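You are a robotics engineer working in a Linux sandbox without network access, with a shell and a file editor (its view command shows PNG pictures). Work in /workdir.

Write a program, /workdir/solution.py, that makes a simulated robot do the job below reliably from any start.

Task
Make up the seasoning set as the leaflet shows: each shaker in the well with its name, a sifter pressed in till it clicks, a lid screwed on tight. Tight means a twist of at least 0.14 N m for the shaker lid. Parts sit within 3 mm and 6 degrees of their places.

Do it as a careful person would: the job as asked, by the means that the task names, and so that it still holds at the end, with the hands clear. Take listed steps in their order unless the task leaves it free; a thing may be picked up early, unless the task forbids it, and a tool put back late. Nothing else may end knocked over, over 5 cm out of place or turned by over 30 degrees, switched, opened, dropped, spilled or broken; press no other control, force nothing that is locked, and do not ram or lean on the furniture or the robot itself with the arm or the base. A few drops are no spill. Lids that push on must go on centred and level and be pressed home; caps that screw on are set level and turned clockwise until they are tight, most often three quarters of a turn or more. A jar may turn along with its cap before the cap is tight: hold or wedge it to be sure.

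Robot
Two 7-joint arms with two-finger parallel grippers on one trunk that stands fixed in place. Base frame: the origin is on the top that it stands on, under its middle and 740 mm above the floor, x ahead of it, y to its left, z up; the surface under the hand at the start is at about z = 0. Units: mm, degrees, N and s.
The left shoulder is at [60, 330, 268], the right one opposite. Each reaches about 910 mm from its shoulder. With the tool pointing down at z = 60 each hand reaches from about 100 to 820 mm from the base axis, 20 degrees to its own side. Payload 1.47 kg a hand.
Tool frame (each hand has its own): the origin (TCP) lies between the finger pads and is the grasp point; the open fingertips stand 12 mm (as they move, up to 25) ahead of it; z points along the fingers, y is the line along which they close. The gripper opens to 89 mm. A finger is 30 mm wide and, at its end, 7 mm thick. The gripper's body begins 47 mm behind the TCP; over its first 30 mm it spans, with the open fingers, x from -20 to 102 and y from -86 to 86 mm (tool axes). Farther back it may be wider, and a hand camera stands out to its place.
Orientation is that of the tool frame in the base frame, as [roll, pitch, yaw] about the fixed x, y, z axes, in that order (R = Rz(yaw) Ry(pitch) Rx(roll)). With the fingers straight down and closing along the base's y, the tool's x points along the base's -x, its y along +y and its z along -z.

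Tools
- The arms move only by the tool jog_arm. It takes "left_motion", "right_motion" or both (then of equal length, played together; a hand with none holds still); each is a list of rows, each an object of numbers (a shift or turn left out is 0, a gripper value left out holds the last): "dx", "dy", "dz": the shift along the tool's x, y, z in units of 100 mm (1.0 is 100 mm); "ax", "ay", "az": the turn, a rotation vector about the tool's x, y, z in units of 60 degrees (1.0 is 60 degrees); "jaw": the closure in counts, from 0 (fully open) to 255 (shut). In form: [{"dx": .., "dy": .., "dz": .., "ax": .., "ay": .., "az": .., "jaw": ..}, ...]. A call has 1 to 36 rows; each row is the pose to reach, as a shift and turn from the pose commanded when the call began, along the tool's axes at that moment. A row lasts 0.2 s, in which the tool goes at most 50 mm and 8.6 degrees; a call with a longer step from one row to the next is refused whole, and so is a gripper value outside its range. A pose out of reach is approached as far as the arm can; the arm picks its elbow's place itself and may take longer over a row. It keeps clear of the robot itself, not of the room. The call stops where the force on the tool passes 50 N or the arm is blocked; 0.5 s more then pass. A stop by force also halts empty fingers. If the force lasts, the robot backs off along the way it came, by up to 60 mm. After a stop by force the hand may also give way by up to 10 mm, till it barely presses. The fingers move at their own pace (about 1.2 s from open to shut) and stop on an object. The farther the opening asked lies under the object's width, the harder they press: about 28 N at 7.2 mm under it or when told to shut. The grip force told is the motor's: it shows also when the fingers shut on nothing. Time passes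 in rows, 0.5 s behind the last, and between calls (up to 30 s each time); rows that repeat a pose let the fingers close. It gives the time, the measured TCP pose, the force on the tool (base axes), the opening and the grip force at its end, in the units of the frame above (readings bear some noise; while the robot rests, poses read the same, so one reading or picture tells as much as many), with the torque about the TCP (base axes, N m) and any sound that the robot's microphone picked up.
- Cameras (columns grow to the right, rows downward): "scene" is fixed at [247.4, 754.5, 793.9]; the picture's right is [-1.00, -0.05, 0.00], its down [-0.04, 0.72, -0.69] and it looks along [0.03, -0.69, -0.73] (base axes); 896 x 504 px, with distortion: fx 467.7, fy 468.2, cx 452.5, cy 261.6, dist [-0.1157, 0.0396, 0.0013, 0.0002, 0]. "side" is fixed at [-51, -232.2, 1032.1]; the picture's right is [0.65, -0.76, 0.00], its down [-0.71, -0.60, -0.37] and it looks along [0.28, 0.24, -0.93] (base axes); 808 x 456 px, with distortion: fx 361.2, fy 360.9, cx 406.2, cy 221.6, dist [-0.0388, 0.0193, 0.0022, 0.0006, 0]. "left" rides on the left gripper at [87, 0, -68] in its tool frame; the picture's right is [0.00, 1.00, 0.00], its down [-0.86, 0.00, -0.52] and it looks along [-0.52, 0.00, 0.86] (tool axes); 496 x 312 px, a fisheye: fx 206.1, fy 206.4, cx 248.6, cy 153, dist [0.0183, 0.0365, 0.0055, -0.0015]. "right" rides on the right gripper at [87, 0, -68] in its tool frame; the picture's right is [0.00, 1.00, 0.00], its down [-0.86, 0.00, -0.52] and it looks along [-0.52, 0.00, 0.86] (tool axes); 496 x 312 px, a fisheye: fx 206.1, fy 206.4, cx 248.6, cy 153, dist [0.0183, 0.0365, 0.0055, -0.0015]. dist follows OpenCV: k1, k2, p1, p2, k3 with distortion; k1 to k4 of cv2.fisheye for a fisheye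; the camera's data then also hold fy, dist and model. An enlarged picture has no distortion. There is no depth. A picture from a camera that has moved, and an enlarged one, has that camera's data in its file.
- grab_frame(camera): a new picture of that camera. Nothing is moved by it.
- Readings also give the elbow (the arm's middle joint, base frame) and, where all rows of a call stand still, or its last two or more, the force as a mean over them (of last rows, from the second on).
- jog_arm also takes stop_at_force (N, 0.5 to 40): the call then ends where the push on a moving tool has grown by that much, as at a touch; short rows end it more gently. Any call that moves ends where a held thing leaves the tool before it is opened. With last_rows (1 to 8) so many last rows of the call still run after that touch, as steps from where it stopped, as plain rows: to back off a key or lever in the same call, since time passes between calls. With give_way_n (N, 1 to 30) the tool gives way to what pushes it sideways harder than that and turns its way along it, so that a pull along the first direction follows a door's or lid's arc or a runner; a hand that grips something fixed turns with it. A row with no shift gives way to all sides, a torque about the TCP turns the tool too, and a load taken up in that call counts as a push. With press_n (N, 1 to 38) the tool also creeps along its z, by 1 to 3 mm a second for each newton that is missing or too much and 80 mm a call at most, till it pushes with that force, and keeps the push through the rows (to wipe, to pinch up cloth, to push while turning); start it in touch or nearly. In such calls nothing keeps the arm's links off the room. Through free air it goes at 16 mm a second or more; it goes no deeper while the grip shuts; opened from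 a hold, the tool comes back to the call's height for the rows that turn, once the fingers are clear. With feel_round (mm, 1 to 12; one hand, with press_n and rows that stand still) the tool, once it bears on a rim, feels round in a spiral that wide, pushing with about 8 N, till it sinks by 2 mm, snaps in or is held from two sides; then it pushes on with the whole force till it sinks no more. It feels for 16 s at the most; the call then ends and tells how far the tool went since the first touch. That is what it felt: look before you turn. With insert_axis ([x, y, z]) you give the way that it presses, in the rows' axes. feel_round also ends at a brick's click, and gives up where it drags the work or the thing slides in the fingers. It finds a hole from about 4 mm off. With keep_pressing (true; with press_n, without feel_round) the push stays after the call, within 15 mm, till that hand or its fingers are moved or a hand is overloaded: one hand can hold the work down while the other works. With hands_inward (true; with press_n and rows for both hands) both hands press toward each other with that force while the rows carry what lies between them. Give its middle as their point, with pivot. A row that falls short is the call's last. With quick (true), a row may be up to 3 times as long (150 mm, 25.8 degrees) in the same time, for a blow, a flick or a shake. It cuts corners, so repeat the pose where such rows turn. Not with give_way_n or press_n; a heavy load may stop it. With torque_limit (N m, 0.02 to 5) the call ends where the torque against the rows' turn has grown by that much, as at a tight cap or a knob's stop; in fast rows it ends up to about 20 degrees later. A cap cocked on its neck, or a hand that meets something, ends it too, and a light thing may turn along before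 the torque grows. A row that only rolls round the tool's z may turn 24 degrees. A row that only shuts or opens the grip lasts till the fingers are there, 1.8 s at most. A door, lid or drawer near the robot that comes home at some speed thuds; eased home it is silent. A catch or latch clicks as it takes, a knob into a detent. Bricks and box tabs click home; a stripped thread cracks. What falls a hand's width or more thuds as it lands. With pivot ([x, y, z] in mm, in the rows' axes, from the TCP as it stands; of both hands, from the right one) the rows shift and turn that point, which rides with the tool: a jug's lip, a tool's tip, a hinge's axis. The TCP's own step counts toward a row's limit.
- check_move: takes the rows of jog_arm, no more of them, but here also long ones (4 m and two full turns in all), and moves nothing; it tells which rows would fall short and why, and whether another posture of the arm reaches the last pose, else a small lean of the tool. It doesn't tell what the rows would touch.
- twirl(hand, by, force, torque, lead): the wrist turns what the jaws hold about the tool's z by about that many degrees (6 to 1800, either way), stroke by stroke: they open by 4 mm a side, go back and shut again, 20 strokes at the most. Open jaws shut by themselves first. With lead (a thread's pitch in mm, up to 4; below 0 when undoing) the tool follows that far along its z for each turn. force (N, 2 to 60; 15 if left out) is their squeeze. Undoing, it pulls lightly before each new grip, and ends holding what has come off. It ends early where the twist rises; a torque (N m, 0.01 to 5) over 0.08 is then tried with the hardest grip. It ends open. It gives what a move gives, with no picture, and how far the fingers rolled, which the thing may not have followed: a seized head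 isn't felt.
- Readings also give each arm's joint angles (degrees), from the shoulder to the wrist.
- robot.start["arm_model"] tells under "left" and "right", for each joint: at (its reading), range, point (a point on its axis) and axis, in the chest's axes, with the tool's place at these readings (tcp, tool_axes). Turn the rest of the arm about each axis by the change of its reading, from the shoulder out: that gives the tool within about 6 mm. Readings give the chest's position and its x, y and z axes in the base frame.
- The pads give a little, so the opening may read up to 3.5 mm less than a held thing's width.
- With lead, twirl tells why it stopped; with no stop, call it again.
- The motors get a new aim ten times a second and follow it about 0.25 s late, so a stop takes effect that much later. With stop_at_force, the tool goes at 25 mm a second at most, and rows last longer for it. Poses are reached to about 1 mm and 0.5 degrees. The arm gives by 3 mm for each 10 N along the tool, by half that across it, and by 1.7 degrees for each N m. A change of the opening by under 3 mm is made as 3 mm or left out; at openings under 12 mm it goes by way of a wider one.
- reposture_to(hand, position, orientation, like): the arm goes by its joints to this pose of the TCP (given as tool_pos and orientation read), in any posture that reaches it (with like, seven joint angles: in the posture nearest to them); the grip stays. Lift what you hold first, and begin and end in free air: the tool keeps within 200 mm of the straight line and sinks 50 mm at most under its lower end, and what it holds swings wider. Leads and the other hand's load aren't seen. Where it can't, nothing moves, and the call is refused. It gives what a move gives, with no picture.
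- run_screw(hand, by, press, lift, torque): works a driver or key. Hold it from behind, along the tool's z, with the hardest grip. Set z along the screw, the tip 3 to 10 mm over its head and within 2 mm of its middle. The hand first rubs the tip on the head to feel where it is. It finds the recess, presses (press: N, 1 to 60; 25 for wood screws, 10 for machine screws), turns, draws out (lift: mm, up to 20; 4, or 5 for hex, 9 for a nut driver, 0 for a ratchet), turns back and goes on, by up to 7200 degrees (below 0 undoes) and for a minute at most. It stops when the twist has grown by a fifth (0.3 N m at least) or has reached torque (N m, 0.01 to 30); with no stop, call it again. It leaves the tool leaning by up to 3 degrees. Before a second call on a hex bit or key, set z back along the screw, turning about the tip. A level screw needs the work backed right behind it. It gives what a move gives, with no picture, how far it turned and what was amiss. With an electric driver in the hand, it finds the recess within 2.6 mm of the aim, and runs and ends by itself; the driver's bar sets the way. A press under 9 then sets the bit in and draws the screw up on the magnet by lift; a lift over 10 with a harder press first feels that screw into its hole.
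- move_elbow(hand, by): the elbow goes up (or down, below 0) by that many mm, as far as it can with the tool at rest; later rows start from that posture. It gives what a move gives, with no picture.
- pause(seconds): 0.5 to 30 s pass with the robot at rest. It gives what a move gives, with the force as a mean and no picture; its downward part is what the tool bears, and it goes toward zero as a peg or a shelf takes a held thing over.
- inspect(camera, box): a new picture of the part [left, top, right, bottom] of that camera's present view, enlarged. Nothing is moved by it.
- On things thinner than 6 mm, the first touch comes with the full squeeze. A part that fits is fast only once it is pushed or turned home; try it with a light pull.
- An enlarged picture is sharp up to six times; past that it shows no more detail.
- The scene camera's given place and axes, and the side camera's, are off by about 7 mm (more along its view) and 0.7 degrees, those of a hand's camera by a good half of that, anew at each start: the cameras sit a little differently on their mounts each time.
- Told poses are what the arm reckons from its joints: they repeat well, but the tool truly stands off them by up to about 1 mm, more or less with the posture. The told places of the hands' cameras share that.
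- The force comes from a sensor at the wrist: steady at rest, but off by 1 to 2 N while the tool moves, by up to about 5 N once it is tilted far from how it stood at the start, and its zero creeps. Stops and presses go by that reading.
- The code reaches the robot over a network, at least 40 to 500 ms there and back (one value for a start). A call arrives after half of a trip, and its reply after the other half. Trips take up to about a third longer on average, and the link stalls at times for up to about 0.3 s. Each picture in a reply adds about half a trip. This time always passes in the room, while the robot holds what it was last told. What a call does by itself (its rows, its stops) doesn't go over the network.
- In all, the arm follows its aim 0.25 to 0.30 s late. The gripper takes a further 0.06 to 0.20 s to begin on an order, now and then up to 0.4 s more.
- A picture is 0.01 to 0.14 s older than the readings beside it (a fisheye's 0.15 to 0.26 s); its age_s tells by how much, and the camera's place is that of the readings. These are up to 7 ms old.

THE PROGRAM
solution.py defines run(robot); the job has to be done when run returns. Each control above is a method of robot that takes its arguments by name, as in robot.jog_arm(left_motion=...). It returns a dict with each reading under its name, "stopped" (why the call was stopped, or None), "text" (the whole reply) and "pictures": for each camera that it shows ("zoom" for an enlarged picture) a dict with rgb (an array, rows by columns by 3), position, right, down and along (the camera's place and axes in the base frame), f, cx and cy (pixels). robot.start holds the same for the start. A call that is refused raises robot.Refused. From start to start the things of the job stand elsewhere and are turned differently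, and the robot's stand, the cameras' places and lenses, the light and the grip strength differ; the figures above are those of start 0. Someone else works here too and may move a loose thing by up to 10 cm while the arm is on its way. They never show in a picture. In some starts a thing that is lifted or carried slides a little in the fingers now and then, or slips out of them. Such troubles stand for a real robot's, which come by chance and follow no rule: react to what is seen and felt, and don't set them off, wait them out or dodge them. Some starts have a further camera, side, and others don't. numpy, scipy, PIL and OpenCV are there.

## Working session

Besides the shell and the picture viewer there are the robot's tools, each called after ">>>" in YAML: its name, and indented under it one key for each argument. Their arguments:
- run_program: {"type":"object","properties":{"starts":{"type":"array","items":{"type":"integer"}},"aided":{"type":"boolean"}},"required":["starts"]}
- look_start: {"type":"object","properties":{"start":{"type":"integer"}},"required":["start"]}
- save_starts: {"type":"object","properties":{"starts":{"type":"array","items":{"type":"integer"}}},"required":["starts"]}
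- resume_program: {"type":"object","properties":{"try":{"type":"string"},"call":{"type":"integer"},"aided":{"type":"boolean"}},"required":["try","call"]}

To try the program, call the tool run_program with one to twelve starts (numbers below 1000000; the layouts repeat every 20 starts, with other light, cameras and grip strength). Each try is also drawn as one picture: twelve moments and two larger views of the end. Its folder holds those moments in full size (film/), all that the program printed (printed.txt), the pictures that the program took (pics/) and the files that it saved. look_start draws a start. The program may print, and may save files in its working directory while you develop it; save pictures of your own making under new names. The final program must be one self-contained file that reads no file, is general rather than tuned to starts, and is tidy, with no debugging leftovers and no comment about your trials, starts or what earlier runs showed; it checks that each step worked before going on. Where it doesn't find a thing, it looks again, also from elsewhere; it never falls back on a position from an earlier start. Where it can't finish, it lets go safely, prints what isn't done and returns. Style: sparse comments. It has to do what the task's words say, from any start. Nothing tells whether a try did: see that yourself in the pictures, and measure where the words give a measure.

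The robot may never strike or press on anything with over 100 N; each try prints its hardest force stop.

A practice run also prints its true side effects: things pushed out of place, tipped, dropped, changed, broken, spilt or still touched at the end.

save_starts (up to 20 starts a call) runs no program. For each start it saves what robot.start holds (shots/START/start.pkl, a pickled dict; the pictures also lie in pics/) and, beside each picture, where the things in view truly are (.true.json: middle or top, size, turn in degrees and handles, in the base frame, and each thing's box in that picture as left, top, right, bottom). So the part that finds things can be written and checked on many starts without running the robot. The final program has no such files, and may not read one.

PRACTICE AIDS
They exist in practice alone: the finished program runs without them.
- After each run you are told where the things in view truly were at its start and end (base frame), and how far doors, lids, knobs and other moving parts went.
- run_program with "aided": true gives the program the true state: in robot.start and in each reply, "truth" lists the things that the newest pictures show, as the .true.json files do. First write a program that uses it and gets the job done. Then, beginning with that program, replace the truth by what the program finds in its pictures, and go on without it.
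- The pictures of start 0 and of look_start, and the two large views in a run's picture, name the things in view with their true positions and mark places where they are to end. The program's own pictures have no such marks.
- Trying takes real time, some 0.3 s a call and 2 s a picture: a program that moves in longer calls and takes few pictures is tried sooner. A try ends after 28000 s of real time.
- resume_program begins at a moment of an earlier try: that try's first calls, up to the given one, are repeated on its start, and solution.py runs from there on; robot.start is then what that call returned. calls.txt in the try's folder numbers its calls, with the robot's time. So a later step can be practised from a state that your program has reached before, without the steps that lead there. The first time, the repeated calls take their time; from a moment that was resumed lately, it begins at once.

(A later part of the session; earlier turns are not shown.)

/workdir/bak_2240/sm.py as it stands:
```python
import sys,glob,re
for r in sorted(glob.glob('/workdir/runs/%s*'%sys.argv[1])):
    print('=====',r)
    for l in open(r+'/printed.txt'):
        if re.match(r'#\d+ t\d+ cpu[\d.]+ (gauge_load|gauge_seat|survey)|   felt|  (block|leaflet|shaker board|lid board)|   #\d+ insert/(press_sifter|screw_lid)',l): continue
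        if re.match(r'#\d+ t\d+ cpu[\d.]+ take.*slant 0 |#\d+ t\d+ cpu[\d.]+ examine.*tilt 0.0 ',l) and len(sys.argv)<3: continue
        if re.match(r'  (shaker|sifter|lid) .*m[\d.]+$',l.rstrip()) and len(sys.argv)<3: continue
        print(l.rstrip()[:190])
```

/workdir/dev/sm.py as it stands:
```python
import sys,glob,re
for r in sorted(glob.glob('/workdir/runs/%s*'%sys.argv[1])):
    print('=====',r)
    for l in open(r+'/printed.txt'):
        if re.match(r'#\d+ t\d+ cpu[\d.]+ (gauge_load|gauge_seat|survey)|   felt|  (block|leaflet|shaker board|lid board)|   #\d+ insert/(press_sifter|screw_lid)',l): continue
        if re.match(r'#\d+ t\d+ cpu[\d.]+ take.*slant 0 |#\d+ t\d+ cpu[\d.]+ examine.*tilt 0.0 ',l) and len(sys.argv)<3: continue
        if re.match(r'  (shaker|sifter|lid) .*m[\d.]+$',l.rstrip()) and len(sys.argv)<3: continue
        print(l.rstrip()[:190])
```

>>> run_program:
  starts: [219,228,223,217]
  aided: true

```text
start 219: the program ran to its end; ended at 1362 s after 783 calls; force stops 0; side effects: none; picture: runs/022_start219/film.png
truly, at the start (base frame, mm): seasoning block middle [202.0, 204.0, 15.0], turned -101.0 degrees; garlic shaker middle [357.0, 506.0, 21.0], turned 162.0 degrees; paprika shaker middle [227.0, 555.0, 46.0], turned -102.0 degrees; basil shaker middle [262.0, 456.0, 46.0], turned -88.0 degrees; pepper shaker middle [167.0, 501.0, 46.0], turned 94.0 degrees; sifter middle [153.0, -43.0, 16.0], turned 90.0 degrees; sifter middle [153.0, -115.0, 16.0], turned 90.0 degrees; sifter middle [266.0, 1.0, 12.0], turned -147.0 degrees; sifter middle [242.0, -89.0, 16.0], turned 59.0 degrees; shaker lid middle [75.0, -215.0, 10.0], turned -138.0 degrees; shaker lid middle [185.0, -194.0, 20.0], turned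 103.0 degrees; shaker lid middle [314.0, -107.0, 20.0], turned -155.0 degrees; shaker lid middle [333.0, -190.0, 20.0], turned -1.0 degrees; seasoning set leaflet middle [482.0, 212.0, 133.0], turned -89.0 degrees; lid board middle [225.0, -115.0, 5.0], turned -90.0 degrees; shaker board middle [220.0, 480.0, 5.0], turned -90.0 degrees
truly, at the end (base frame, mm): seasoning block middle [202.0, 204.0, 15.0], turned -101.0 degrees; garlic shaker middle [236.0, 312.0, 46.0], turned -10.0 degrees; paprika shaker middle [222.0, 238.0, 46.0], turned -12.0 degrees; basil shaker middle [207.0, 165.0, 46.0], turned 77.0 degrees; pepper shaker middle [192.0, 91.0, 46.0], turned -102.0 degrees; sifter middle [207.0, 165.0, 81.0], turned -132.0 degrees; sifter middle [222.0, 238.0, 81.0], turned 93.0 degrees; sifter middle [192.0, 91.0, 81.0], turned -57.0 degrees; sifter middle [236.0, 312.0, 81.0], turned -159.0 degrees; shaker lid middle [192.0, 91.0, 80.0], turned -109.0 degrees; shaker lid middle [207.0, 165.0, 80.0], turned -18.0 degrees; shaker lid middle [222.0, 238.0, 80.0], turned -34.0 degrees; shaker lid middle [236.0, 312.0, 80.0], turned -157.0 degrees; basil plant middle [525.0, -411.0, 125.0], turned -90.0 degrees; shaker board middle [220.0, 480.0, 5.0], turned -90.0 degrees; lid board middle [225.0, -115.0, 5.0], turned -90.0 degrees
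7 -0.  19.6] lean [0. 0.]
#662 t1051 cpu0.9 gauge_load: load [ 1.4  1.  19.7] lean [-0.1  0.1] | truth shaker lid d=[-0.2  0.7 -0. ] tilt 0 yaw 146.0
#663 t1051 cpu0.1 gauge_seat: paprika [221.2 239.7  80. ] head 124
   felt down to [220.6 239.5  85.9] short of goal [-0.6 -0.4  8.9] F [0.0, 0.0, 1.0]  | truth shaker lid d=[-0.4  0.5 -0.1] tilt 0 yaw 145.0
   #673 insert/screw_lid twirl [220.3 238.8 101. ] w 61.9 the twist at the wrist rose to the torque asked for ['fingers rolled: 546.0', 'strokes: 5']
#673 t1106 cpu0.0 done: paprika lid
#692 t1134 cpu2.0 examine: left lid [ 185.2 -194.6   20.5] tilt 0.0 yaw 0.4 s0.00 m0.79 | truth shaker lid d=[ 0.2 -0.6  0.5] tilt 0 yaw 103.0
#700 t1150 cpu0.0 take: left p [ 184.7 -194.6   39.2] head -75 slant 0 w 42.1 seen m0.94 load [-0.1 -0.  18.9] lean [0. 0.]
#707 t1158 cpu0.8 gauge_load: load [-0.6  0.4 18.7] lean [ 0.  -0.4] | truth shaker lid d=[-0.3 -0.7  0.5] tilt 0 yaw 162.0
#708 t1158 cpu0.1 gauge_seat: basil [206.4 163.8  80. ] head -11
   felt down to [206.6 164.   86.6] short of goal [0.1 0.3 9.6] F [0.4, 0.4, 0.3]  | truth shaker lid d=[-0.4 -1.   0.6] tilt 0 yaw 162.0
   #713 insert/screw_lid twirl [207.3 165.2  99.7] w 61.9 the twist at the wrist rose to the torque asked for ['fingers rolled: 531.0', 'strokes: 5']
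#713 t1208 cpu0.0 done: basil lid
#728 t1232 cpu3.1 examine: right lid [  75.5 -214.3   10. ] tilt 0.0 yaw 0.8 s0.00 m0.88 | truth shaker lid d=[ 0.5  0.7 -0. ] tilt 0 yaw -138.0
#737 t1250 cpu0.0 take: right p [  75.9 -212.9   32.2] head 46 slant 30 w 42.1 seen m0.80 load [ 9.8  0.  19.9] lean [  0. -30.]
#745 t1266 cpu0.8 put_down: lid [200.2 -60.2  20. ] tilt 0.0 yaw -15.0 s0.00 m0.00 slant 30
#752 t1274 cpu1.7 examine: right lid [199.9 -59.9  20.1] tilt 0.0 yaw -15.6 s0.00 m0.87 | truth shaker lid d=[-0.1  1.1  0.1] tilt 0 yaw -154.0
#760 t1290 cpu0.0 take: right p [199.9 -60.1  38.6] head -61 slant 0 w 42.1 seen m0.94 load [-0.3  0.  18.5] lean [0. 0.]
#766 t1299 cpu0.8 gauge_load: load [-0.2  1.3 18.3] lean [ 0. -0.] | truth shaker lid d=[0.3 1.6 0.5] tilt 0 yaw 70.0
#767 t1299 cpu0.1 gauge_seat: pepper [192.4  92.   80. ] head 169
   felt down to [192.2  92.1  86.3] short of goal [-0.2  0.1  9.3] F [0.2, 0.3, 1.0]  | truth shaker lid d=[0.2 1.1 0.3] tilt 0 yaw 69.0
   #777 insert/screw_lid twirl [191.5  91.3  98.6] w 61.9 the twist at the wrist rose to the torque asked for ['fingers rolled: 539.0', 'strokes: 5']
#777 t1353 cpu0.0 done: pepper lid
calls 783 pictures 117 real 825 cpu 143

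start 228: the program ran to its end; ended at 1469 s after 808 calls; force stops 0; side effects: none; picture: runs/022_start228/film.png
truly, at the start (base frame, mm): seasoning block middle [219.0, 202.0, 15.0], turned -87.0 degrees; garlic shaker middle [322.0, 554.0, 46.0], turned -58.0 degrees; paprika shaker middle [241.0, 523.0, 46.0], turned -4.0 degrees; basil shaker middle [259.0, 437.0, 46.0], turned -95.0 degrees; pepper shaker middle [171.0, 573.0, 46.0], turned 106.0 degrees; sifter middle [153.0, -43.0, 16.0], turned 90.0 degrees; sifter middle [153.0, -115.0, 16.0], turned 90.0 degrees; sifter middle [191.0, -169.0, 16.0], turned 14.0 degrees; sifter middle [225.0, -115.0, 16.0], turned 90.0 degrees; shaker lid middle [85.0, -215.0, 10.0], turned -155.0 degrees; shaker lid middle [345.0, -205.0, 16.0], turned 24.0 degrees; shaker lid middle [284.0, 3.0, 17.0], turned -174.0 degrees; shaker lid middle [184.0, -236.0, 16.0], turned -64.0 degrees; seasoning set leaflet middle [480.0, 274.0, 133.0], turned -84.0 degrees; lid board middle [225.0, -115.0, 5.0], turned -90.0 degrees; shaker board middle [220.0, 489.0, 5.0], turned -98.0 degrees
truly, at the end (base frame, mm): seasoning block middle [219.0, 202.0, 15.0], turned -87.0 degrees; garlic shaker middle [226.0, 315.0, 46.0], turned -89.0 degrees; paprika shaker middle [230.0, 240.0, 46.0], turned 3.0 degrees; basil shaker middle [234.0, 166.0, 46.0], turned 94.0 degrees; pepper shaker middle [237.0, 90.0, 46.0], turned -87.0 degrees; sifter middle [234.0, 166.0, 81.0], turned -146.0 degrees; sifter middle [230.0, 240.0, 81.0], turned -57.0 degrees; sifter middle [237.0, 90.0, 81.0], turned -43.0 degrees; sifter middle [226.0, 315.0, 81.0], turned 167.0 degrees; shaker lid middle [237.0,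 90.0, 80.0], turned -30.0 degrees; shaker lid middle [226.0, 315.0, 80.0], turned -36.0 degrees; shaker lid middle [230.0, 240.0, 80.0], turned -144.0 degrees; shaker lid middle [234.0, 166.0, 80.0], turned 18.0 degrees; basil plant middle [525.0, -411.0, 125.0], turned -90.0 degrees; shaker board middle [220.0, 489.0, 5.0], turned -98.0 degrees; seasoning set leaflet middle [480.0, 274.0, 133.0], turned -84.0 degrees
t/screw_lid twirl [229.4 240.3 101.4] w 60.8 the twist at the wrist rose to the torque asked for ['fingers rolled: 538.0', 'strokes: 5']
#682 t1161 cpu0.0 done: paprika lid
#693 t1183 cpu2.3 examine: right lid [ 185.2 -235.3   17.6] tilt 20.2 yaw -142.7 s1.13 m0.84 | truth shaker lid d=[1.2 0.7 1.6] tilt 20 yaw -64.0
#701 t1202 cpu0.0 take: right p [ 191.2 -234.1   37.8] head -123 slant 18 w 41.9 seen m0.72 load [-0.8 -0.  20.7] lean [ 0. 30.]
#709 t1217 cpu0.9 put_down: lid [ 289.9 -134.6   20. ] tilt 0.0 yaw -75.0 s0.00 m0.00 slant 30
#717 t1234 cpu1.3 examine: right lid [ 291.6 -135.9   20.3] tilt 0.0 yaw 2.5 s0.00 m0.86 | truth shaker lid d=[0.6 0.1 0.3] tilt 0 yaw 1.0
#724 t1248 cpu0.0 take: right p [ 291.5 -136.1   38.6] head -13 slant 0 w 40.9 seen m0.94 load [-0.1 -0.  18.3] lean [0. 0.]
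#730 t1257 cpu0.6 gauge_load: load [-1.7  0.1 18.5] lean [-0.1 -0.2] | truth shaker lid d=[1.  0.2 1. ] tilt 0 yaw -163.0
#731 t1257 cpu0.1 gauge_seat: basil [234.5 165.3  80. ] head -177
   felt down to [235.1 165.4  94.4] short of goal [ 0.5  0.  17.4] F [-0.4, 0.7, 0.2]  | truth shaker lid d=[1.1 0.4 0.4] tilt 0 yaw -163.0
   #741 insert/screw_lid twirl [232.5 165.3  99.2] w 60.8 the twist at the wrist rose to the torque asked for ['fingers rolled: 531.0', 'strokes: 5']
#741 t1312 cpu0.0 done: basil lid
#751 t1333 cpu5.7 examine: right lid [  85.9 -214.6   10.4] tilt 0.0 yaw 2.8 s0.00 m0.87 | truth shaker lid d=[0.9 0.4 0.4] tilt 0 yaw -155.0
#759 t1349 cpu0.0 take: right p [  87.  -212.1   32.4] head 47 slant 30 w 41.6 seen m0.88 load [ 9.   0.  20.2] lean [  0. -30.]
#767 t1364 cpu1.0 put_down: lid [200.4 -60.2  20. ] tilt 0.0 yaw -15.0 s0.00 m0.00 slant 30
#781 t1385 cpu1.7 examine: left lid [198.7 -60.9  20.7] tilt 0.0 yaw -18.4 s0.00 m0.94 | truth shaker lid d=[-0.3  0.1  0.7] tilt 0 yaw -172.0
#789 t1401 cpu0.0 take: left p [198.7 -60.8  40.7] head 41 slant 0 w 41.9 seen m0.77 load [ 0.1  0.  19.7] lean [0. 0.]
#794 t1408 cpu0.8 gauge_load: load [-0.4 -0.3 20.4] lean [0.  0.1] | truth shaker lid d=[-0.4  0.4  0.5] tilt 0 yaw 150.0
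#795 t1408 cpu0.1 gauge_seat: pepper [236.4  90.2  80. ] head 3
   felt down to [236.2  90.5  86.2] short of goal [-0.2  0.3  9.2] F [-0.3, -0.5, -0.2]  | truth shaker lid d=[-0.8  0.5  0.2] tilt 0 yaw 150.0
   #802 insert/screw_lid twirl [236.5  90.4 101.5] w 62.8 the twist at the wrist rose to the torque asked for ['fingers rolled: 548.0', 'strokes: 5']
#802 t1460 cpu0.0 done: pepper lid
calls 808 pictures 133 real 938 cpu 194

start 223: the program ran to its end; ended at 1330 s after 666 calls; force stops 0; side effects: none; picture: runs/022_start223/film.png
truly, at the start (base frame, mm): seasoning block middle [300.0, 103.0, 15.0], turned -84.0 degrees; garlic shaker middle [366.0, 472.0, 46.0], turned -106.0 degrees; paprika shaker middle [274.0, 426.0, 46.0], turned -98.0 degrees; basil shaker middle [347.0, 311.0, 46.0], turned 79.0 degrees; pepper shaker middle [255.0, 356.0, 46.0], turned 1.0 degrees; sifter middle [255.0, -143.0, 16.0], turned 90.0 degrees; sifter middle [254.0, -215.0, 16.0], turned 90.0 degrees; sifter middle [345.0, -126.0, 16.0], turned 1.0 degrees; sifter middle [366.0, -231.0, 16.0], turned -3.0 degrees; shaker lid middle [193.0, -274.0, 10.0], turned -157.0 degrees; shaker lid middle [326.0, -287.0, 20.0], turned 90.0 degrees; shaker lid middle [401.0, -169.0, 20.0], turned -166.0 degrees; shaker lid middle [408.0, -309.0, 20.0], turned 178.0 degrees; seasoning set leaflet middle [568.0, 84.0, 133.0], turned -87.0 degrees; lid board middle [326.0, -215.0, 5.0], turned -90.0 degrees; shaker board middle [320.0, 380.0, 5.0], turned -90.0 degrees
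truly, at the end (base frame, mm): seasoning block middle [300.0, 103.0, 15.0], turned -84.0 degrees; garlic shaker middle [301.0, 216.0, 46.0], turned 6.0 degrees; paprika shaker middle [309.0, 142.0, 46.0], turned -174.0 degrees; basil shaker middle [316.0, 67.0, 46.0], turned 7.0 degrees; pepper shaker middle [324.0, -8.0, 46.0], turned 4.0 degrees; sifter middle [309.0, 142.0, 81.0], turned -99.0 degrees; sifter middle [324.0, -8.0, 81.0], turned -116.0 degrees; sifter middle [301.0, 216.0, 81.0], turned 7.0 degrees; sifter middle [316.0, 67.0, 81.0], turned 112.0 degrees; shaker lid middle [324.0, -8.0, 80.0], turned 18.0 degrees; shaker lid middle [316.0, 67.0, 80.0], turned 38.0 degrees; shaker lid middle [309.0, 142.0, 80.0], turned 128.0 degrees; shaker lid middle [301.0, 216.0, 80.0], turned 56.0 degrees; lid board middle [326.0, -215.0, 5.0], turned -90.0 degrees; shaker board middle [320.0, 380.0, 5.0], turned -90.0 degrees; basil plant middle [625.0, -511.0, 125.0], turned -90.0 degrees
se to the torque asked for ['fingers rolled: 554.0', 'strokes: 5']
#557 t1019 cpu0.0 done: garlic lid
#567 t1036 cpu1.6 examine: right lid [ 399.3 -169.1   20.4] tilt 0.0 yaw -2.6 s0.00 m0.93 | truth shaker lid d=[-1.7 -0.1  0.4] tilt 0 yaw -166.0
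#575 t1052 cpu0.0 take: right p [ 399.4 -169.    39.3] head 57 slant 0 w 40.8 seen m0.90 load [-0.3  0.  18.9] lean [0. 0.]
#581 t1060 cpu0.9 gauge_load: load [ 1.5 -0.8 19.3] lean [-0.2  0.1] | truth shaker lid d=[-1.  -0.3  0.4] tilt 0 yaw -53.0
#582 t1060 cpu0.1 gauge_seat: paprika [308.1 140.2  80. ] head 171
   felt down to [307.8 140.4  85.7] short of goal [-0.2  0.3  8.7] F [-1.0, 0.5, 0.6]  | truth shaker lid d=[-1.2 -0.6 -0.3] tilt 0 yaw -53.0
   #588 insert/screw_lid twirl [308.7 141.4  99.3] w 60.9 the twist at the wrist rose to the torque asked for ['fingers rolled: 538.0', 'strokes: 5']
#588 t1114 cpu0.0 done: paprika lid
#598 t1131 cpu1.8 examine: right lid [ 324.8 -287.8   20.2] tilt 0.0 yaw 43.7 s0.00 m0.93 | truth shaker lid d=[-1.2 -0.8  0.2] tilt 0 yaw 90.0
#605 t1146 cpu0.0 take: right p [ 324.7 -287.6   39.5] head 29 slant 0 w 42.2 seen m0.83 load [-0.2  0.  19. ] lean [0. 0.]
#611 t1155 cpu0.6 gauge_load: load [ 1.9 -1.2 19.2] lean [-0.1 -0.1] | truth shaker lid d=[-1.2 -1.   0.8] tilt 0 yaw -143.0
#612 t1155 cpu0.1 gauge_seat: basil [315.4  66.4  80. ] head 156
   felt down to [315.   66.4  86.2] short of goal [-0.4 -0.   9.2] F [-1.1, 0.7, 0.9]  | truth shaker lid d=[-1.  -0.6  0.2] tilt 0 yaw -143.0
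   #621 insert/screw_lid twirl [316.2  66.5  99.4] w 62.9 the twist at the wrist rose to the torque asked for ['fingers rolled: 544.0', 'strokes: 5']
#621 t1211 cpu0.0 done: basil lid
#640 t1242 cpu2.3 examine: left lid [ 193.5 -274.4   10. ] tilt 0.0 yaw -20.3 s0.00 m0.89 | truth shaker lid d=[ 0.5 -0.4 -0. ] tilt 0 yaw -157.0
#647 t1257 cpu0.0 take: left p [ 193.8 -275.    29.1] head -5 slant 0 w 42.2 seen m0.83 load [-0.2 -0.  19. ] lean [0. 0.]
#653 t1265 cpu0.5 gauge_load: load [-0.1  0.6 18.9] lean [-0.1  0.4] | truth shaker lid d=[ 0.7 -0.8  0. ] tilt 1 yaw -161.0
#654 t1265 cpu0.1 gauge_seat: pepper [324.5  -8.2  80. ] head -9
   felt down to [324.5  -8.3  86.2] short of goal [ 0.  -0.1  9.2] F [0.2, 0.5, 0.3]  | truth shaker lid d=[ 0.5 -1.3  0.2] tilt 0 yaw -161.0
   #659 insert/screw_lid twirl [324.2  -7.3  99.6] w 61.9 the twist at the wrist rose to the torque asked for ['fingers rolled: 506.0', 'strokes: 5']
#659 t1318 cpu0.0 done: pepper lid
calls 666 pictures 99 real 753 cpu 98

start 217: the program ran to its end; ended at 1163 s after 681 calls; force stops 0; side effects: none; picture: runs/022_start217/film.png
truly, at the start (base frame, mm): seasoning block middle [255.0, 190.0, 15.0], turned -90.0 degrees; garlic shaker middle [394.0, 487.0, 37.0], turned 79.0 degrees; paprika shaker middle [218.0, 475.0, 46.0], turned 71.0 degrees; basil shaker middle [345.0, 337.0, 21.0], turned -175.0 degrees; pepper shaker middle [221.0, 400.0, 46.0], turned -18.0 degrees; sifter middle [203.0, -43.0, 16.0], turned 90.0 degrees; sifter middle [112.0, -189.0, 6.0], turned 166.0 degrees; sifter middle [282.0, -8.0, 16.0], turned -50.0 degrees; sifter middle [254.0, -140.0, 16.0], turned -74.0 degrees; shaker lid middle [187.0, -177.0, 20.0], turned 147.0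 degrees; shaker lid middle [311.0, -197.0, 20.0], turned 89.0 degrees; shaker lid middle [373.0, -44.0, 20.0], turned -35.0 degrees; shaker lid middle [376.0, -143.0, 20.0], turned 106.0 degrees; seasoning set leaflet middle [511.0, 276.0, 133.0], turned -89.0 degrees; lid board middle [275.0, -115.0, 5.0], turned -90.0 degrees; basil plant middle [575.0, -411.0, 125.0], turned -90.0 degrees
truly, at the end (base frame, mm): seasoning block middle [255.0, 190.0, 15.0], turned -90.0 degrees; garlic shaker middle [267.0, 302.0, 46.0], turned -89.0 degrees; paprika shaker middle [267.0, 227.0, 46.0], turned -180.0 degrees; basil shaker middle [268.0, 153.0, 46.0], turned 0.0 degrees; pepper shaker middle [267.0, 78.0, 46.0], turned 89.0 degrees; sifter middle [267.0, 302.0, 81.0], turned 32.0 degrees; sifter middle [267.0, 78.0, 81.0], turned 104.0 degrees; sifter middle [268.0, 153.0, 81.0], turned -165.0 degrees; sifter middle [267.0, 227.0, 81.0], turned 75.0 degrees; shaker lid middle [267.0, 227.0, 80.0], turned 61.0 degrees; shaker lid middle [267.0, 78.0, 80.0], turned -158.0 degrees; shaker lid middle [267.0, 302.0, 80.0], turned -88.0 degrees; shaker lid middle [268.0, 153.0, 80.0], turned -56.0 degrees; basil plant middle [575.0, -411.0, 125.0], turned -90.0 degrees; shaker board middle [258.0, 479.0, 5.0], turned -83.0 degrees; lid board middle [275.0, -115.0, 5.0], turned -90.0 degrees
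ist rose to the torque asked for ['fingers rolled: 547.0', 'strokes: 5']
#571 t876 cpu0.0 done: garlic lid
#583 t895 cpu2.0 examine: left lid [ 188.8 -177.9   20.4] tilt 0.0 yaw -3.9 s0.00 m0.58 | truth shaker lid d=[ 1.8 -0.9  0.4] tilt 0 yaw 147.0
#590 t910 cpu0.0 take: left p [ 187.8 -176.6   39.3] head -94 slant 0 w 41.9 seen m0.95 load [ 0.1 -0.  18.8] lean [0. 0.]
#597 t918 cpu0.6 gauge_load: load [ 0.3  0.5 18.9] lean [-0.2  0.2] | truth shaker lid d=[ 0.3 -0.6  0.7] tilt 1 yaw -120.0
#598 t918 cpu0.1 gauge_seat: paprika [267.6 226.8  80. ] head -0
   felt down to [267.7 226.6  86.3] short of goal [-0.  -0.1  9.3] F [0.0, 0.1, 1.1]  | truth shaker lid d=[ 0.7 -0.4  0.3] tilt 0 yaw -120.0
   #605 insert/screw_lid twirl [267.3 227.8  99.7] w 62.1 the twist at the wrist rose to the torque asked for ['fingers rolled: 539.0', 'strokes: 5']
#605 t968 cpu0.0 done: paprika lid
#617 t985 cpu1.1 examine: right lid [ 374.5 -142.8   20.5] tilt 0.0 yaw -4.9 s0.00 m0.94 | truth shaker lid d=[-1.5  0.2  0.5] tilt 0 yaw 106.0
#626 t1003 cpu0.0 take: right p [ 373.8 -142.3   39.8] head 145 slant 0 w 41.3 seen m0.82 load [-0.5  0.  19.4] lean [0. 0.]
#632 t1009 cpu0.9 gauge_load: load [-0.5 -0.4 19.7] lean [-0.5 -0.3] | truth shaker lid d=[-1.7  0.4  0.6] tilt 1 yaw 125.0
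#633 t1009 cpu0.1 gauge_seat: basil [265.9 152.1  80. ] head 165
   felt down to [265.7 152.7  86.1] short of goal [-0.   0.6  9.1] F [-0.5, -0.1, 0.3]  | truth shaker lid d=[-1.3 -0.3  0.1] tilt 0 yaw 125.0
   #640 insert/screw_lid twirl [266.4 153.1  99.8] w 62.1 the twist at the wrist rose to the torque asked for ['fingers rolled: 542.0', 'strokes: 5']
#640 t1062 cpu0.0 done: basil lid
#649 t1074 cpu1.2 examine: right lid [ 309.6 -196.7   20.5] tilt 0.0 yaw -8.6 s0.00 m0.89 | truth shaker lid d=[-1.4  0.3  0.5] tilt 0 yaw 89.0
#657 t1090 cpu0.0 take: right p [ 310.3 -197.1   39.3] head -114 slant 0 w 41.6 seen m0.95 load [ 0.1  0.  18.9] lean [0. 0.]
#663 t1100 cpu0.9 gauge_load: load [ 0.9 -0.3 19.2] lean [-0.3  0.1] | truth shaker lid d=[-1.   0.2 -0.1] tilt 0 yaw 22.0
#664 t1100 cpu0.1 gauge_seat: pepper [266.1  77.7  80. ] head -180
   felt down to [265.6  77.9  86.1] short of goal [-0.6  0.2  9.1] F [0.1, -0.4, 0.5]  | truth shaker lid d=[-1.4 -0.1  0.1] tilt 0 yaw 22.0
   #675 insert/screw_lid twirl [266.6  77.6  99.8] w 62.1 the twist at the wrist rose to the torque asked for ['fingers rolled: 534.0', 'strokes: 5']
#675 t1155 cpu0.0 done: pepper lid
calls 681 pictures 105 real 742 cpu 126
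```

```bash
cd /workdir/dev; for r in 219 228 223 217; do python3 sm.py 022_start$r | grep -v done: | uniq -c | cut -c1-230; done
```

```text
      1 ===== /workdir/runs/022_start219
      1   doubts
      1 #143 t203 cpu0.5 put_down: paprika [305.4  89.1  36. ] tilt 0.0 yaw 180.0 s0.00 m0.00 slant 0
      1 #226 t326 cpu0.0 take: left p [167.  505.2  57.2] head 94 slant 20 w 42.1 seen m0.89 load [-0.  -0.  11.8] lean [  0. -20.]
      1 #233 t338 cpu0.3 put_down: pepper [244.4 540.3  46. ] tilt 0.0 yaw -30.0 s0.00 m0.00 slant 20
      1 #274 t396 cpu1.4 examine: left garlic [356.8 506.7  22. ] tilt 90.0 yaw 71.4 s0.97 m0.79 | truth garlic shaker d=[-0.2  0.7  1. ] tilt 90 yaw 162.0
      1 #282 t409 cpu0.0 take: left p [361.1 505.2  33.4] head -18 slant 20 w 42.1 seen m0.67 load [-0.1  0.  12.4] lean [ 0. 70.]
      1 #297 t434 cpu1.2 put_down: garlic [319.8 164.7  36. ] tilt 0.0 yaw 90.0 s0.00 m0.00 slant 68
      1    !! fetch/glide/call/rest pause the garlic has slipped out of the fingers
      1    !! fetch/glide jog_arm the garlic has slipped out of the fingers
      1 the garlic has slipped out of the fingers
      1 #335 t492 cpu2.7 seek: shaker swept False
      1   shaker [313.9 172.   36.2] tilt 1.0 yaw -14.5 s0.67 m0.51 | truth garlic shaker d=[-1.1 -0.   0.2] tilt 0 yaw -104.0
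      1   shaker [240.3 309.6  51.1] tilt 178.6 yaw -101.1 s0.52 m0.49 | truth paprika shaker d=[19.3 70.6  5.1] tilt 0 yaw -11.0
      1   shaker [148.1  46.2  68. ] tilt 79.8 yaw -131.6 s0.49 m0.48 | truth pepper shaker d=[-43.9 -44.8  22. ] tilt 0 yaw -101.0
      1 the fingers did not get round the sifter
      1 the sifter is not where it was thought to be
      1 #494 t734 cpu8.2 seek: sifter swept False
      1   sifter [142.9 -94.1  15.3] tilt 2.3 yaw 36.9 s1.05 m0.69 | truth sifter d=[-0.1 -0.1 -0.7] tilt 0 yaw 97.0
      1   lid [ 244.5 -108.6   31.1] tilt 109.2 yaw 108.7 s0.58 m0.56 | truth shaker lid d=[-69.5  -1.6  11.1] tilt 0 yaw -155.0
      1 #548 t822 cpu1.5 examine: left sifter [265.4   0.6  12.3] tilt 41.6 yaw 104.5 s1.34 m0.87 | truth sifter d=[-0.6 -0.4  0.3] tilt 42 yaw -147.0
      1 #556 t836 cpu0.0 take: left p [268.9  12.1  35.2] head 110 slant 17 w 32.4 seen m0.90 load [-9.9 -0.  23.4] lean [ 0. 40.]
      1 #565 t855 cpu1.2 put_down: sifter [214.6 -45.1  15.5] tilt 0.0 yaw 165.0 s0.00 m0.00 slant 40
      1 #737 t1250 cpu0.0 take: right p [  75.9 -212.9   32.2] head 46 slant 30 w 42.1 seen m0.80 load [ 9.8  0.  19.9] lean [  0. -30.]
      1 #745 t1266 cpu0.8 put_down: lid [200.2 -60.2  20. ] tilt 0.0 yaw -15.0 s0.00 m0.00 slant 30
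      1 calls 783 pictures 117 real 825 cpu 143
      1 ===== /workdir/runs/022_start228
      1   doubts
      1 #142 t215 cpu0.4 put_down: garlic [395.4 -30.6  36. ] tilt 0.0 yaw -120.0 s0.00 m0.00 slant 0
      1 the garlic did not go in
      1 #259 t401 cpu0.5 put_down: paprika [395.8 -30.4  36. ] tilt 0.0 yaw 180.0 s0.00 m0.00 slant 0
      1    !! insert/go/travel/call/rest pause the sifter has slipped out of the fingers
      1    !! insert/go/travel reposture_to the sifter has slipped out of the fingers
      1 the sifter has slipped out of the fingers
      1 #502 t776 cpu7.0 seek: sifter swept False
      1   lid [207.2  48.4  49.1] tilt 12.0 yaw 23.5 s0.49 m0.35 | truth shaker lid d=[-76.8  45.4  32.1] tilt 23 yaw -174.0
      1 the lid is not where it was thought to be
      1 #558 t846 cpu50.0 seek: sifter swept True
      1   sifter [291.7 232.    6.1] tilt 2.0 yaw 11.6 s0.95 m0.58 | truth sifter d=[-1.3  0.   0.1] tilt 0 yaw -49.0
      1   lid [ 490.7 -396.3   29.1] tilt 160.4 yaw -17.9 s0.62 m0.40 | truth shaker lid d=[ 145.7 -191.3   13.1] tilt 20 yaw 24.0
      1   lid [ 520.4 -360.    22.8] tilt 148.7 yaw -111.4 s0.51 m0.35 | truth shaker lid d=[ 175.4 -155.     6.8] tilt 20 yaw 24.0
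      1   lid [402.4 250.5  23.2] tilt 76.3 yaw 34.8 s0.50 m0.41 | truth shaker lid d=[118.4 247.5   6.2] tilt 23 yaw -174.0
      1   seat [235.9  90.7  82.5] tilt 0.0 yaw -87.0 s0.00 m0.00 | truth sifter d=[  2.9 -74.3   1.5] tilt 0 yaw -147.0
      1 the sifter did not go in
      1 #625 t982 cpu1.8 examine: right lid [ 345.2 -205.    16.7] tilt 19.6 yaw -32.4 s1.23 m0.93 | truth shaker lid d=[0.2 0.  0.7] tilt 20 yaw 24.0
      1 #633 t996 cpu0.0 take: right p [ 350.4 -206.    33.6] head -1 slant 20 w 41.6 seen m0.94 load [ 0.7 -0.  17.8] lean [0. 0.]
      1 #658 t1080 cpu1.6 examine: right lid [285.1   3.2  18. ] tilt 23.5 yaw 94.5 s1.28 m0.97 | truth shaker lid d=[1.1 0.2 1. ] tilt 23 yaw -174.0
      1 #667 t1098 cpu0.0 take: right p [285.2  11.6  35.7] head -71 slant 24 w 40.9 seen m0.80 load [ 0.5  0.  19.6] lean [0. 0.]
      1 #693 t1183 cpu2.3 examine: right lid [ 185.2 -235.3   17.6] tilt 20.2 yaw -142.7 s1.13 m0.84 | truth shaker lid d=[1.2 0.7 1.6] tilt 20 yaw -64.0
      1 #701 t1202 cpu0.0 take: right p [ 191.2 -234.1   37.8] head -123 slant 18 w 41.9 seen m0.72 load [-0.8 -0.  20.7] lean [ 0. 30.]
      1 #709 t1217 cpu0.9 put_down: lid [ 289.9 -134.6   20. ] tilt 0.0 yaw -75.0 s0.00 m0.00 slant 30
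      1 #759 t1349 cpu0.0 take: right p [  87.  -212.1   32.4] head 47 slant 30 w 41.6 seen m0.88 load [ 9.   0.  20.2] lean [  0. -30.]
      1 #767 t1364 cpu1.0 put_down: lid [200.4 -60.2  20. ] tilt 0.0 yaw -15.0 s0.00 m0.00 slant 30
      1 calls 808 pictures 133 real 938 cpu 194
      1 ===== /workdir/runs/022_start223
      1   doubts
      1    !! insert/go/travel/call/rest pause the sifter has slipped out of the fingers
      1    !! insert/go/travel reposture_to the sifter has slipped out of the fingers
      1 the sifter has slipped out of the fingers
      1 #311 t550 cpu7.5 seek: sifter swept False
      1   sifter [441.5 222.6   5.7] tilt 1.6 yaw -2.3 s1.16 m0.70 | truth sifter d=[ 0.5 -0.4 -0.3] tilt 0 yaw -2.0
      1   lid [268.9 154.1  53.8] tilt 102.9 yaw 74.2 s0.46 m0.32 | truth shaker lid d=[-132.1  323.1   33.8] tilt 0 yaw -166.0
      2 the sifter did not go in
      1 calls 666 pictures 99 real 753 cpu 98
      1 ===== /workdir/runs/022_start217
      1   doubts
      1 #160 t223 cpu0.0 take: left p [226.7 399.   58. ] head -17 slant 20 w 41.9 seen m0.89 load [-0.7  0.  12.3] lean [  0. -20.]
      1 #168 t235 cpu0.2 put_down: pepper [275.3 539.6  46. ] tilt 0.0 yaw 120.0 s0.00 m0.00 slant 20
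      1 #209 t294 cpu2.0 examine: left garlic [394.3 486.7  38.1] tilt 53.5 yaw -11.4 s1.00 m0.82 | truth garlic shaker d=[ 0.3 -0.3  1.1] tilt 54 yaw 79.0
      1 #219 t311 cpu0.0 take: left p [403.4 485.2  56.1] head 169 slant 4 w 41.9 seen m0.97 load [ 7.6 -0.  18.5] lean [  0. -50.]
      1 #228 t326 cpu0.3 put_down: garlic [305.2 509.9  46. ] tilt 0.0 yaw -120.0 s0.00 m0.00 slant 47
      1 #266 t377 cpu1.6 examine: left basil [345.3 337.7  22.2] tilt 90.2 yaw 49.9 s1.05 m0.83 | truth basil shaker d=[0.3 0.7 1.2] tilt 90 yaw -175.0
      1 #281 t402 cpu0.2 put_down: basil [290.5 525.3  31. ] tilt 90.0 yaw 120.0 s0.00 m0.00 slant 0
      1 #287 t409 cpu1.4 examine: left basil [290.2 525.   32. ] tilt 90.3 yaw 97.4 s1.19 m0.96 | truth basil shaker d=[0.2 0.  1. ] tilt 90 yaw -150.0
      1 #295 t423 cpu0.0 take: left p [293.2 519.9  42.3] head -60 slant 30 w 41.9 seen m0.69 load [-0.  -0.  11.6] lean [ 0. 60.]
      1 #306 t440 cpu0.5 put_down: basil [290.3 525.   46. ] tilt 0.0 yaw -60.0 s0.00 m0.00 slant 60
      1 #483 t707 cpu0.0 take: right p [ 114.  -186.1   31.6] head 46 slant 30 w 33.6 seen m0.90 load [ 8.8 -0.  24.2] lean [  0. -30.]
      1 #491 t721 cpu0.5 put_down: sifter [199.7 -59.6  15.5] tilt 0.0 yaw 180.0 s0.00 m0.00 slant 30
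      1 calls 681 pictures 105 real 742 cpu 126
```

View /workdir/runs/022_start228/film.png

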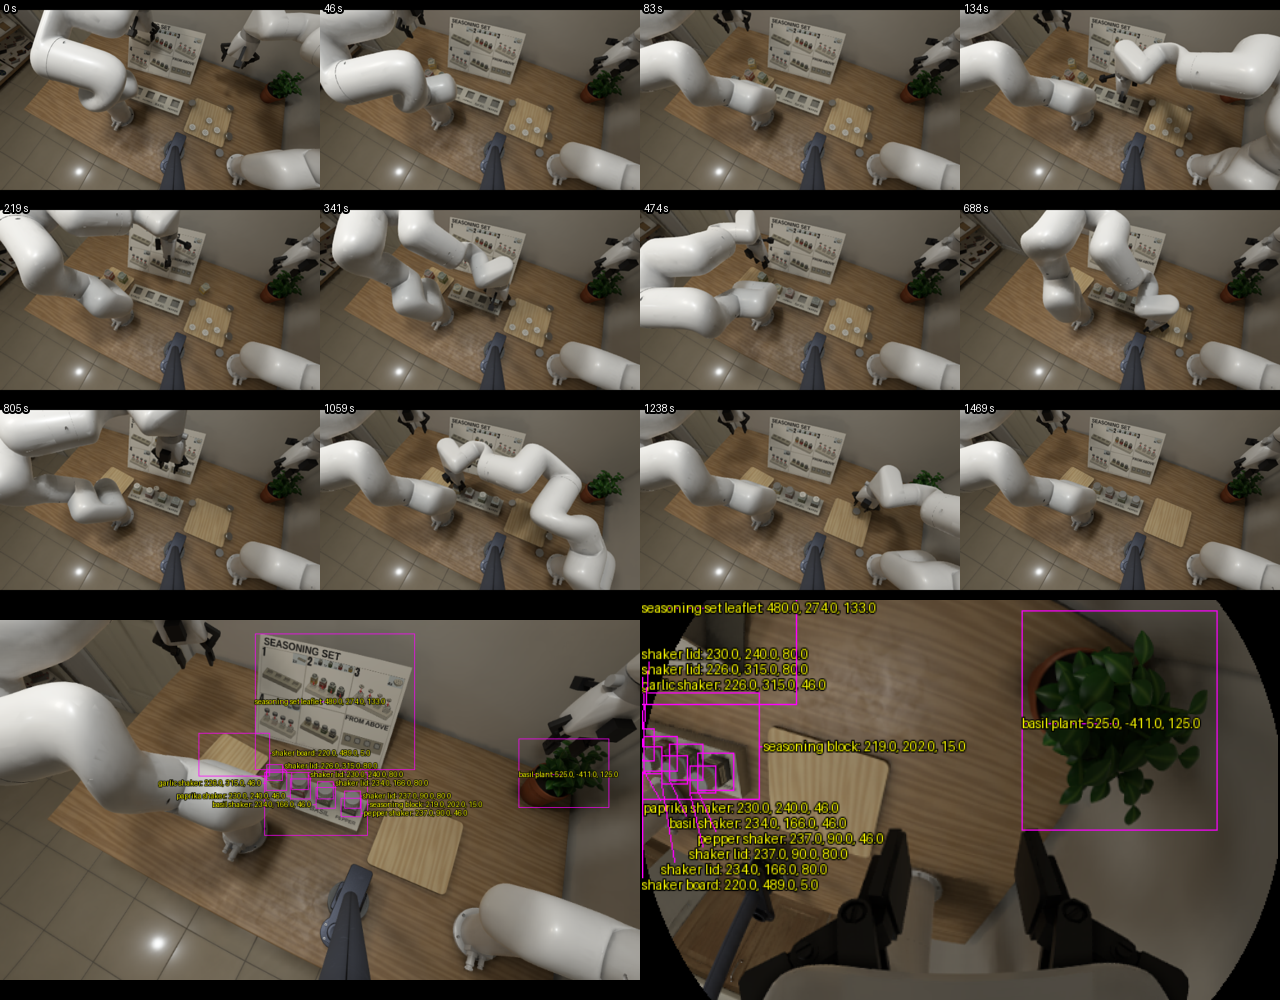

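```bash
cd /workdir/runs; for r in 228 223; do grep -B4 -A4 "did not go in" 022_start$r/printed.txt | cut -c1-200; echo; done; grep -B4 -A3 "did not get round" 022_start219/printed.txt | cut -c1-200
```

```text
#164 t250 cpu0.0 take: right p [396.4 -30.2  57.6] head -30 slant 0 w 41.9 seen m0.85 load [-0.4  0.  21.4] lean [0. 0.]
#170 t259 cpu0.3 gauge_load: load [-0.7  1.1 21.2] lean [ 0.1 -0.2] | truth garlic shaker d=[ 0.9 -0.2  0.1] tilt 0 yaw -87.0
#171 t259 cpu0.0 gauge_seat: garlic [226.1 317.6  46. ] head 93
   felt down to [226.2 316.6  63.9] short of goal [ 0.  -1.  20.9] F [-0.2, -0.6, -0.4]  | truth garlic shaker d=[ 1.2 -0.4 -0.1] tilt 0 yaw -87.0
the garlic did not go in
#183 t275 cpu0.4 gauge_load: load [-0.8  1.  21.3] lean [-0.  -0.1] | truth garlic shaker d=[1.  0.7 0.2] tilt 0 yaw -87.0
#184 t275 cpu0.1 gauge_seat: garlic [226.  315.6  46. ] head 93
   felt down to [225.7 316.1  46.2] short of goal [-0.4  0.5  3.2] F [-0.1, 0.0, 0.4]  | truth garlic shaker d=[0.7 0.1 0.2] tilt 0 yaw -88.0
#190 t287 cpu0.0 done: garlic shaker
--
#577 t904 cpu0.0 take: left p [291.1 232.1  30.2] head -4 slant 0 w 32.4 seen m0.90 load [ 0.2  0.  23.8] lean [0. 0.]
#583 t913 cpu0.4 gauge_load: load [ 1.6  0.4 23.8] lean [-0.1  0.1] | truth sifter d=[-0.3  0.8  0.5] tilt 0 yaw 138.0
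#584 t913 cpu0.1 gauge_seat: pepper [236.2  90.2  80.5] head -177
   felt down to [236.2  89.9  86.5] short of goal [ 0.  -0.5  9. ] F [-0.4, -0.3, 0.7]  | truth sifter d=[-0.8  0.9  0.5] tilt 0 yaw 138.0
the sifter did not go in
#597 t934 cpu0.3 gauge_load: load [ 0.6 -0.1 26.2] lean [-0.   0.1] | truth sifter d=[-0.3 -0.2  0.7] tilt 0 yaw -42.0
#598 t934 cpu0.1 gauge_seat: pepper [236.3  90.4  80.5] head 3
   felt down to [236.5  90.1  83. ] short of goal [ 0.2 -0.3  5.5] F [-0.6, -0.3, 0.7]  | truth sifter d=[-0.5  0.1  1. ] tilt 0 yaw -42.0
   #610 insert/press_sifter jog_arm [236.3  89.7 110. ] w 0.0  ['heard: snap']

#428 t758 cpu0.0 take: right p [ 365.3 -230.7   39.8] head -108 slant 0 w 32.3 seen m0.95 load [ 0.3  0.  23.7] lean [0. 0.]
#434 t769 cpu0.3 gauge_load: load [ 0.9 -0.4 23.5] lean [-0.  -0.3] | truth sifter d=[-1.  -0.3  1. ] tilt 0 yaw -69.0
#435 t769 cpu0.1 gauge_seat: basil [314.6  66.3  80.5] head -174
   felt down to [315.3  66.2  86.3] short of goal [ 0.8 -0.   8.8] F [-0.6, 0.4, 0.6]  | truth sifter d=[-0.7 -0.8  0.3] tilt 0 yaw -69.0
the sifter did not go in
#448 t792 cpu0.4 gauge_load: load [-2.   0.4 23.6] lean [-0.1  0.1] | truth sifter d=[-1.5 -0.7  1. ] tilt 0 yaw 111.0
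#449 t792 cpu0.1 gauge_seat: basil [314.6  66.4  80.5] head 6
   felt down to [314.4  66.6  82.7] short of goal [-0.2  0.1  5.2] F [-1.0, 1.3, 0.4]  | truth sifter d=[-1.6 -0.4  0.7] tilt 0 yaw 111.0
   #468 insert/press_sifter jog_arm [315.3  67.8 109.8] w 0.0  ['heard: snap']
--
#488 t859 cpu0.0 take: right p [ 253.9 -215.4   40.9] head 30 slant 0 w 33.7 seen m0.89 load [-0.9 -0.  24.4] lean [0. 0.]
#493 t866 cpu0.3 gauge_load: load [-1.2 -0.6 24.7] lean [0.1 0.1] | truth sifter d=[-1.8 -0.5  0.8] tilt 0 yaw 81.0
#494 t866 cpu0.1 gauge_seat: pepper [322.1  -7.6  80.5] head 21
   felt down to [322.4  -7.2  85.9] short of goal [0.2 0.4 8.4] F [-1.4, 0.5, 0.7]  | truth sifter d=[-1.6 -0.2 -0.1] tilt 1 yaw 81.0
the sifter did not go in
#504 t885 cpu0.4 gauge_load: load [ 1.5 -0.4 24.6] lean [ 0.1 -2.4] | truth sifter d=[-1.  -0.7  0.2] tilt 2 yaw -114.0
#505 t885 cpu0.1 gauge_seat: pepper [322.3  -7.7  80.5] head -174
   felt down to [322.9  -7.5  82.4] short of goal [0.7 0.2 4.9] F [-0.7, 0.3, 0.8]  | truth sifter d=[-1.1 -0.5  0.4] tilt 0 yaw -114.0
   #520 insert/press_sifter jog_arm [322.3  -7.3 109.8] w 0.0  ['heard: snap']

   felt down to [220.8 238.7  82.6] short of goal [0.3 0.1 5.1] F [0.1, 0.0, 0.8]  | truth sifter d=[-0.2 -0.3  0.6] tilt 0 yaw 94.0
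   #460 insert/press_sifter jog_arm [222.1 238.5 110.6] w 0.0  ['heard: snap']
#460 t681 cpu0.0 done: paprika sifter
#471 t698 cpu1.6 examine: left sifter [152.6 -43.2  16.2] tilt 0.0 yaw 30.0 s0.00 m0.89 | truth sifter d=[-0.4 -0.2  0.2] tilt 0 yaw 90.0
the fingers did not get round the sifter
the sifter is not where it was thought to be
#494 t734 cpu8.2 seek: sifter swept False
  sifter [142.9 -94.1  15.3] tilt 2.3 yaw 36.9 s1.05 m0.69 | truth sifter d=[-0.1 -0.1 -0.7] tilt 0 yaw 97.0
```

```bash
cd /workdir/dev; cat x_stress.py
```

```text
# ======== stress test
_LIMIT = 2400
_S = dict(n=0, flipped=set(), undo=False, mute=False, dropped={})
_loads = loads
_adv0 = Job.advance
def _flip(job, kind):
    global loads
    keep = dict(LEEWAY[kind]), FALL[kind]
    good = [(c, l, w) for c, l, w in _loads(kind) if abs(slant(l.R) - 50) < 1 and w > 30 and (FLIP @ l.R[:, 2])[0] < 0] if False else [(c, l, w) for c, l, w in _loads(kind) if abs(slant(l.R) - 50) < 1 and w > 30 and (facing(0, 60) @ l.R)[2, 2] < 0]
    try:
        loads = lambda k: good
        _adv0(job, kind)
        loads = _loads
        LEEWAY[kind], FALL[kind] = {180: 65}, 25
        arm = next(a for a in job.arms if a.load is not None)
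        job.put_down(arm); print('FLIPPED', kind)
    finally:
        loads = _loads; LEEWAY[kind], FALL[kind] = keep
def _drop(job, arm):
    rng = np.random.default_rng(int(abs(job.block.p[0] * 100)) + _S['n']); _S['n'] += 1
    seat = job.seat(job.destination(arm.load), arm.load.kind)
    for _ in range(40):
        t = rng.uniform(0.3, 0.95); shaker = arm.load.kind == 'shaker'
        p = at_height(arm.p + t * (seat.p - arm.p) + rng.uniform(-15, 15, 3), rng.uniform(105, 120) + 10 * shaker)
        R = facing(heading_and_lean(arm.R)[0] + rng.uniform(-60, 60), 0 if shaker else rng.choice([0, 30, 60]))
        tcp = p - R @ arm.load.p
        if gap(arm.shape() @ R.T + tcp, job.obstacles(arm) + [TABLE]) < 8 or arm.chain.strain(tcp, R) > 6: continue
        try: job.go(arm, tcp, R); break
        except Slipped: raise
        except Trouble as t: print(t)
    print('DROP', arm.load.kind, arm.held.p, arm.held.tilt)
    arm.robot.jog_arm(**{arm.side + '_motion': [{'jaw': 255 * (1 - (arm.width + 4) / OPEN)}]})
    arm.grip(0)
def _adv1(job, kind):
    arm = next((a for a in job.arms if a.load is not None), None)
    if kind != 'shaker' and kind not in _S['flipped'] and not arm:
        _S['flipped'].add(kind); return _flip(job, kind)
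    if arm and arm.faults == 0 and _S['dropped'].get(kind, 0) < _DROPS[kind] and len(job.waiting(kind)) <= _DROPS[kind] + 1 - _S['dropped'].get(kind, 0):
        _S['dropped'][kind] = _S['dropped'].get(kind, 0) + 1; return _drop(job, arm)
    return _adv0(job, kind)
_DROPS = dict(shaker=1, sifter=1, lid=2)
Job.advance = _adv1
_call1 = Arm.call
def _call2(self, control, **a):
    r = _call1(self, control, **a)
    if not _S['mute'] and 'press_n' in a and a['press_n'] > 10:
        self.heard = ''; _S['mute'] = a['press_n'] > 30
    if control == 'twirl': print('TWIRL', a['by'], r['text'][:1500].replace('\n', ' | ') if a['by'] < 0 else '')
    if control == 'twirl' and not _S['undo']:
        _S['undo'] = True; r = dict(r); r['text'] = r['text'].replace('fingers rolled', 'x')
    return r
Arm.call = _call2
```

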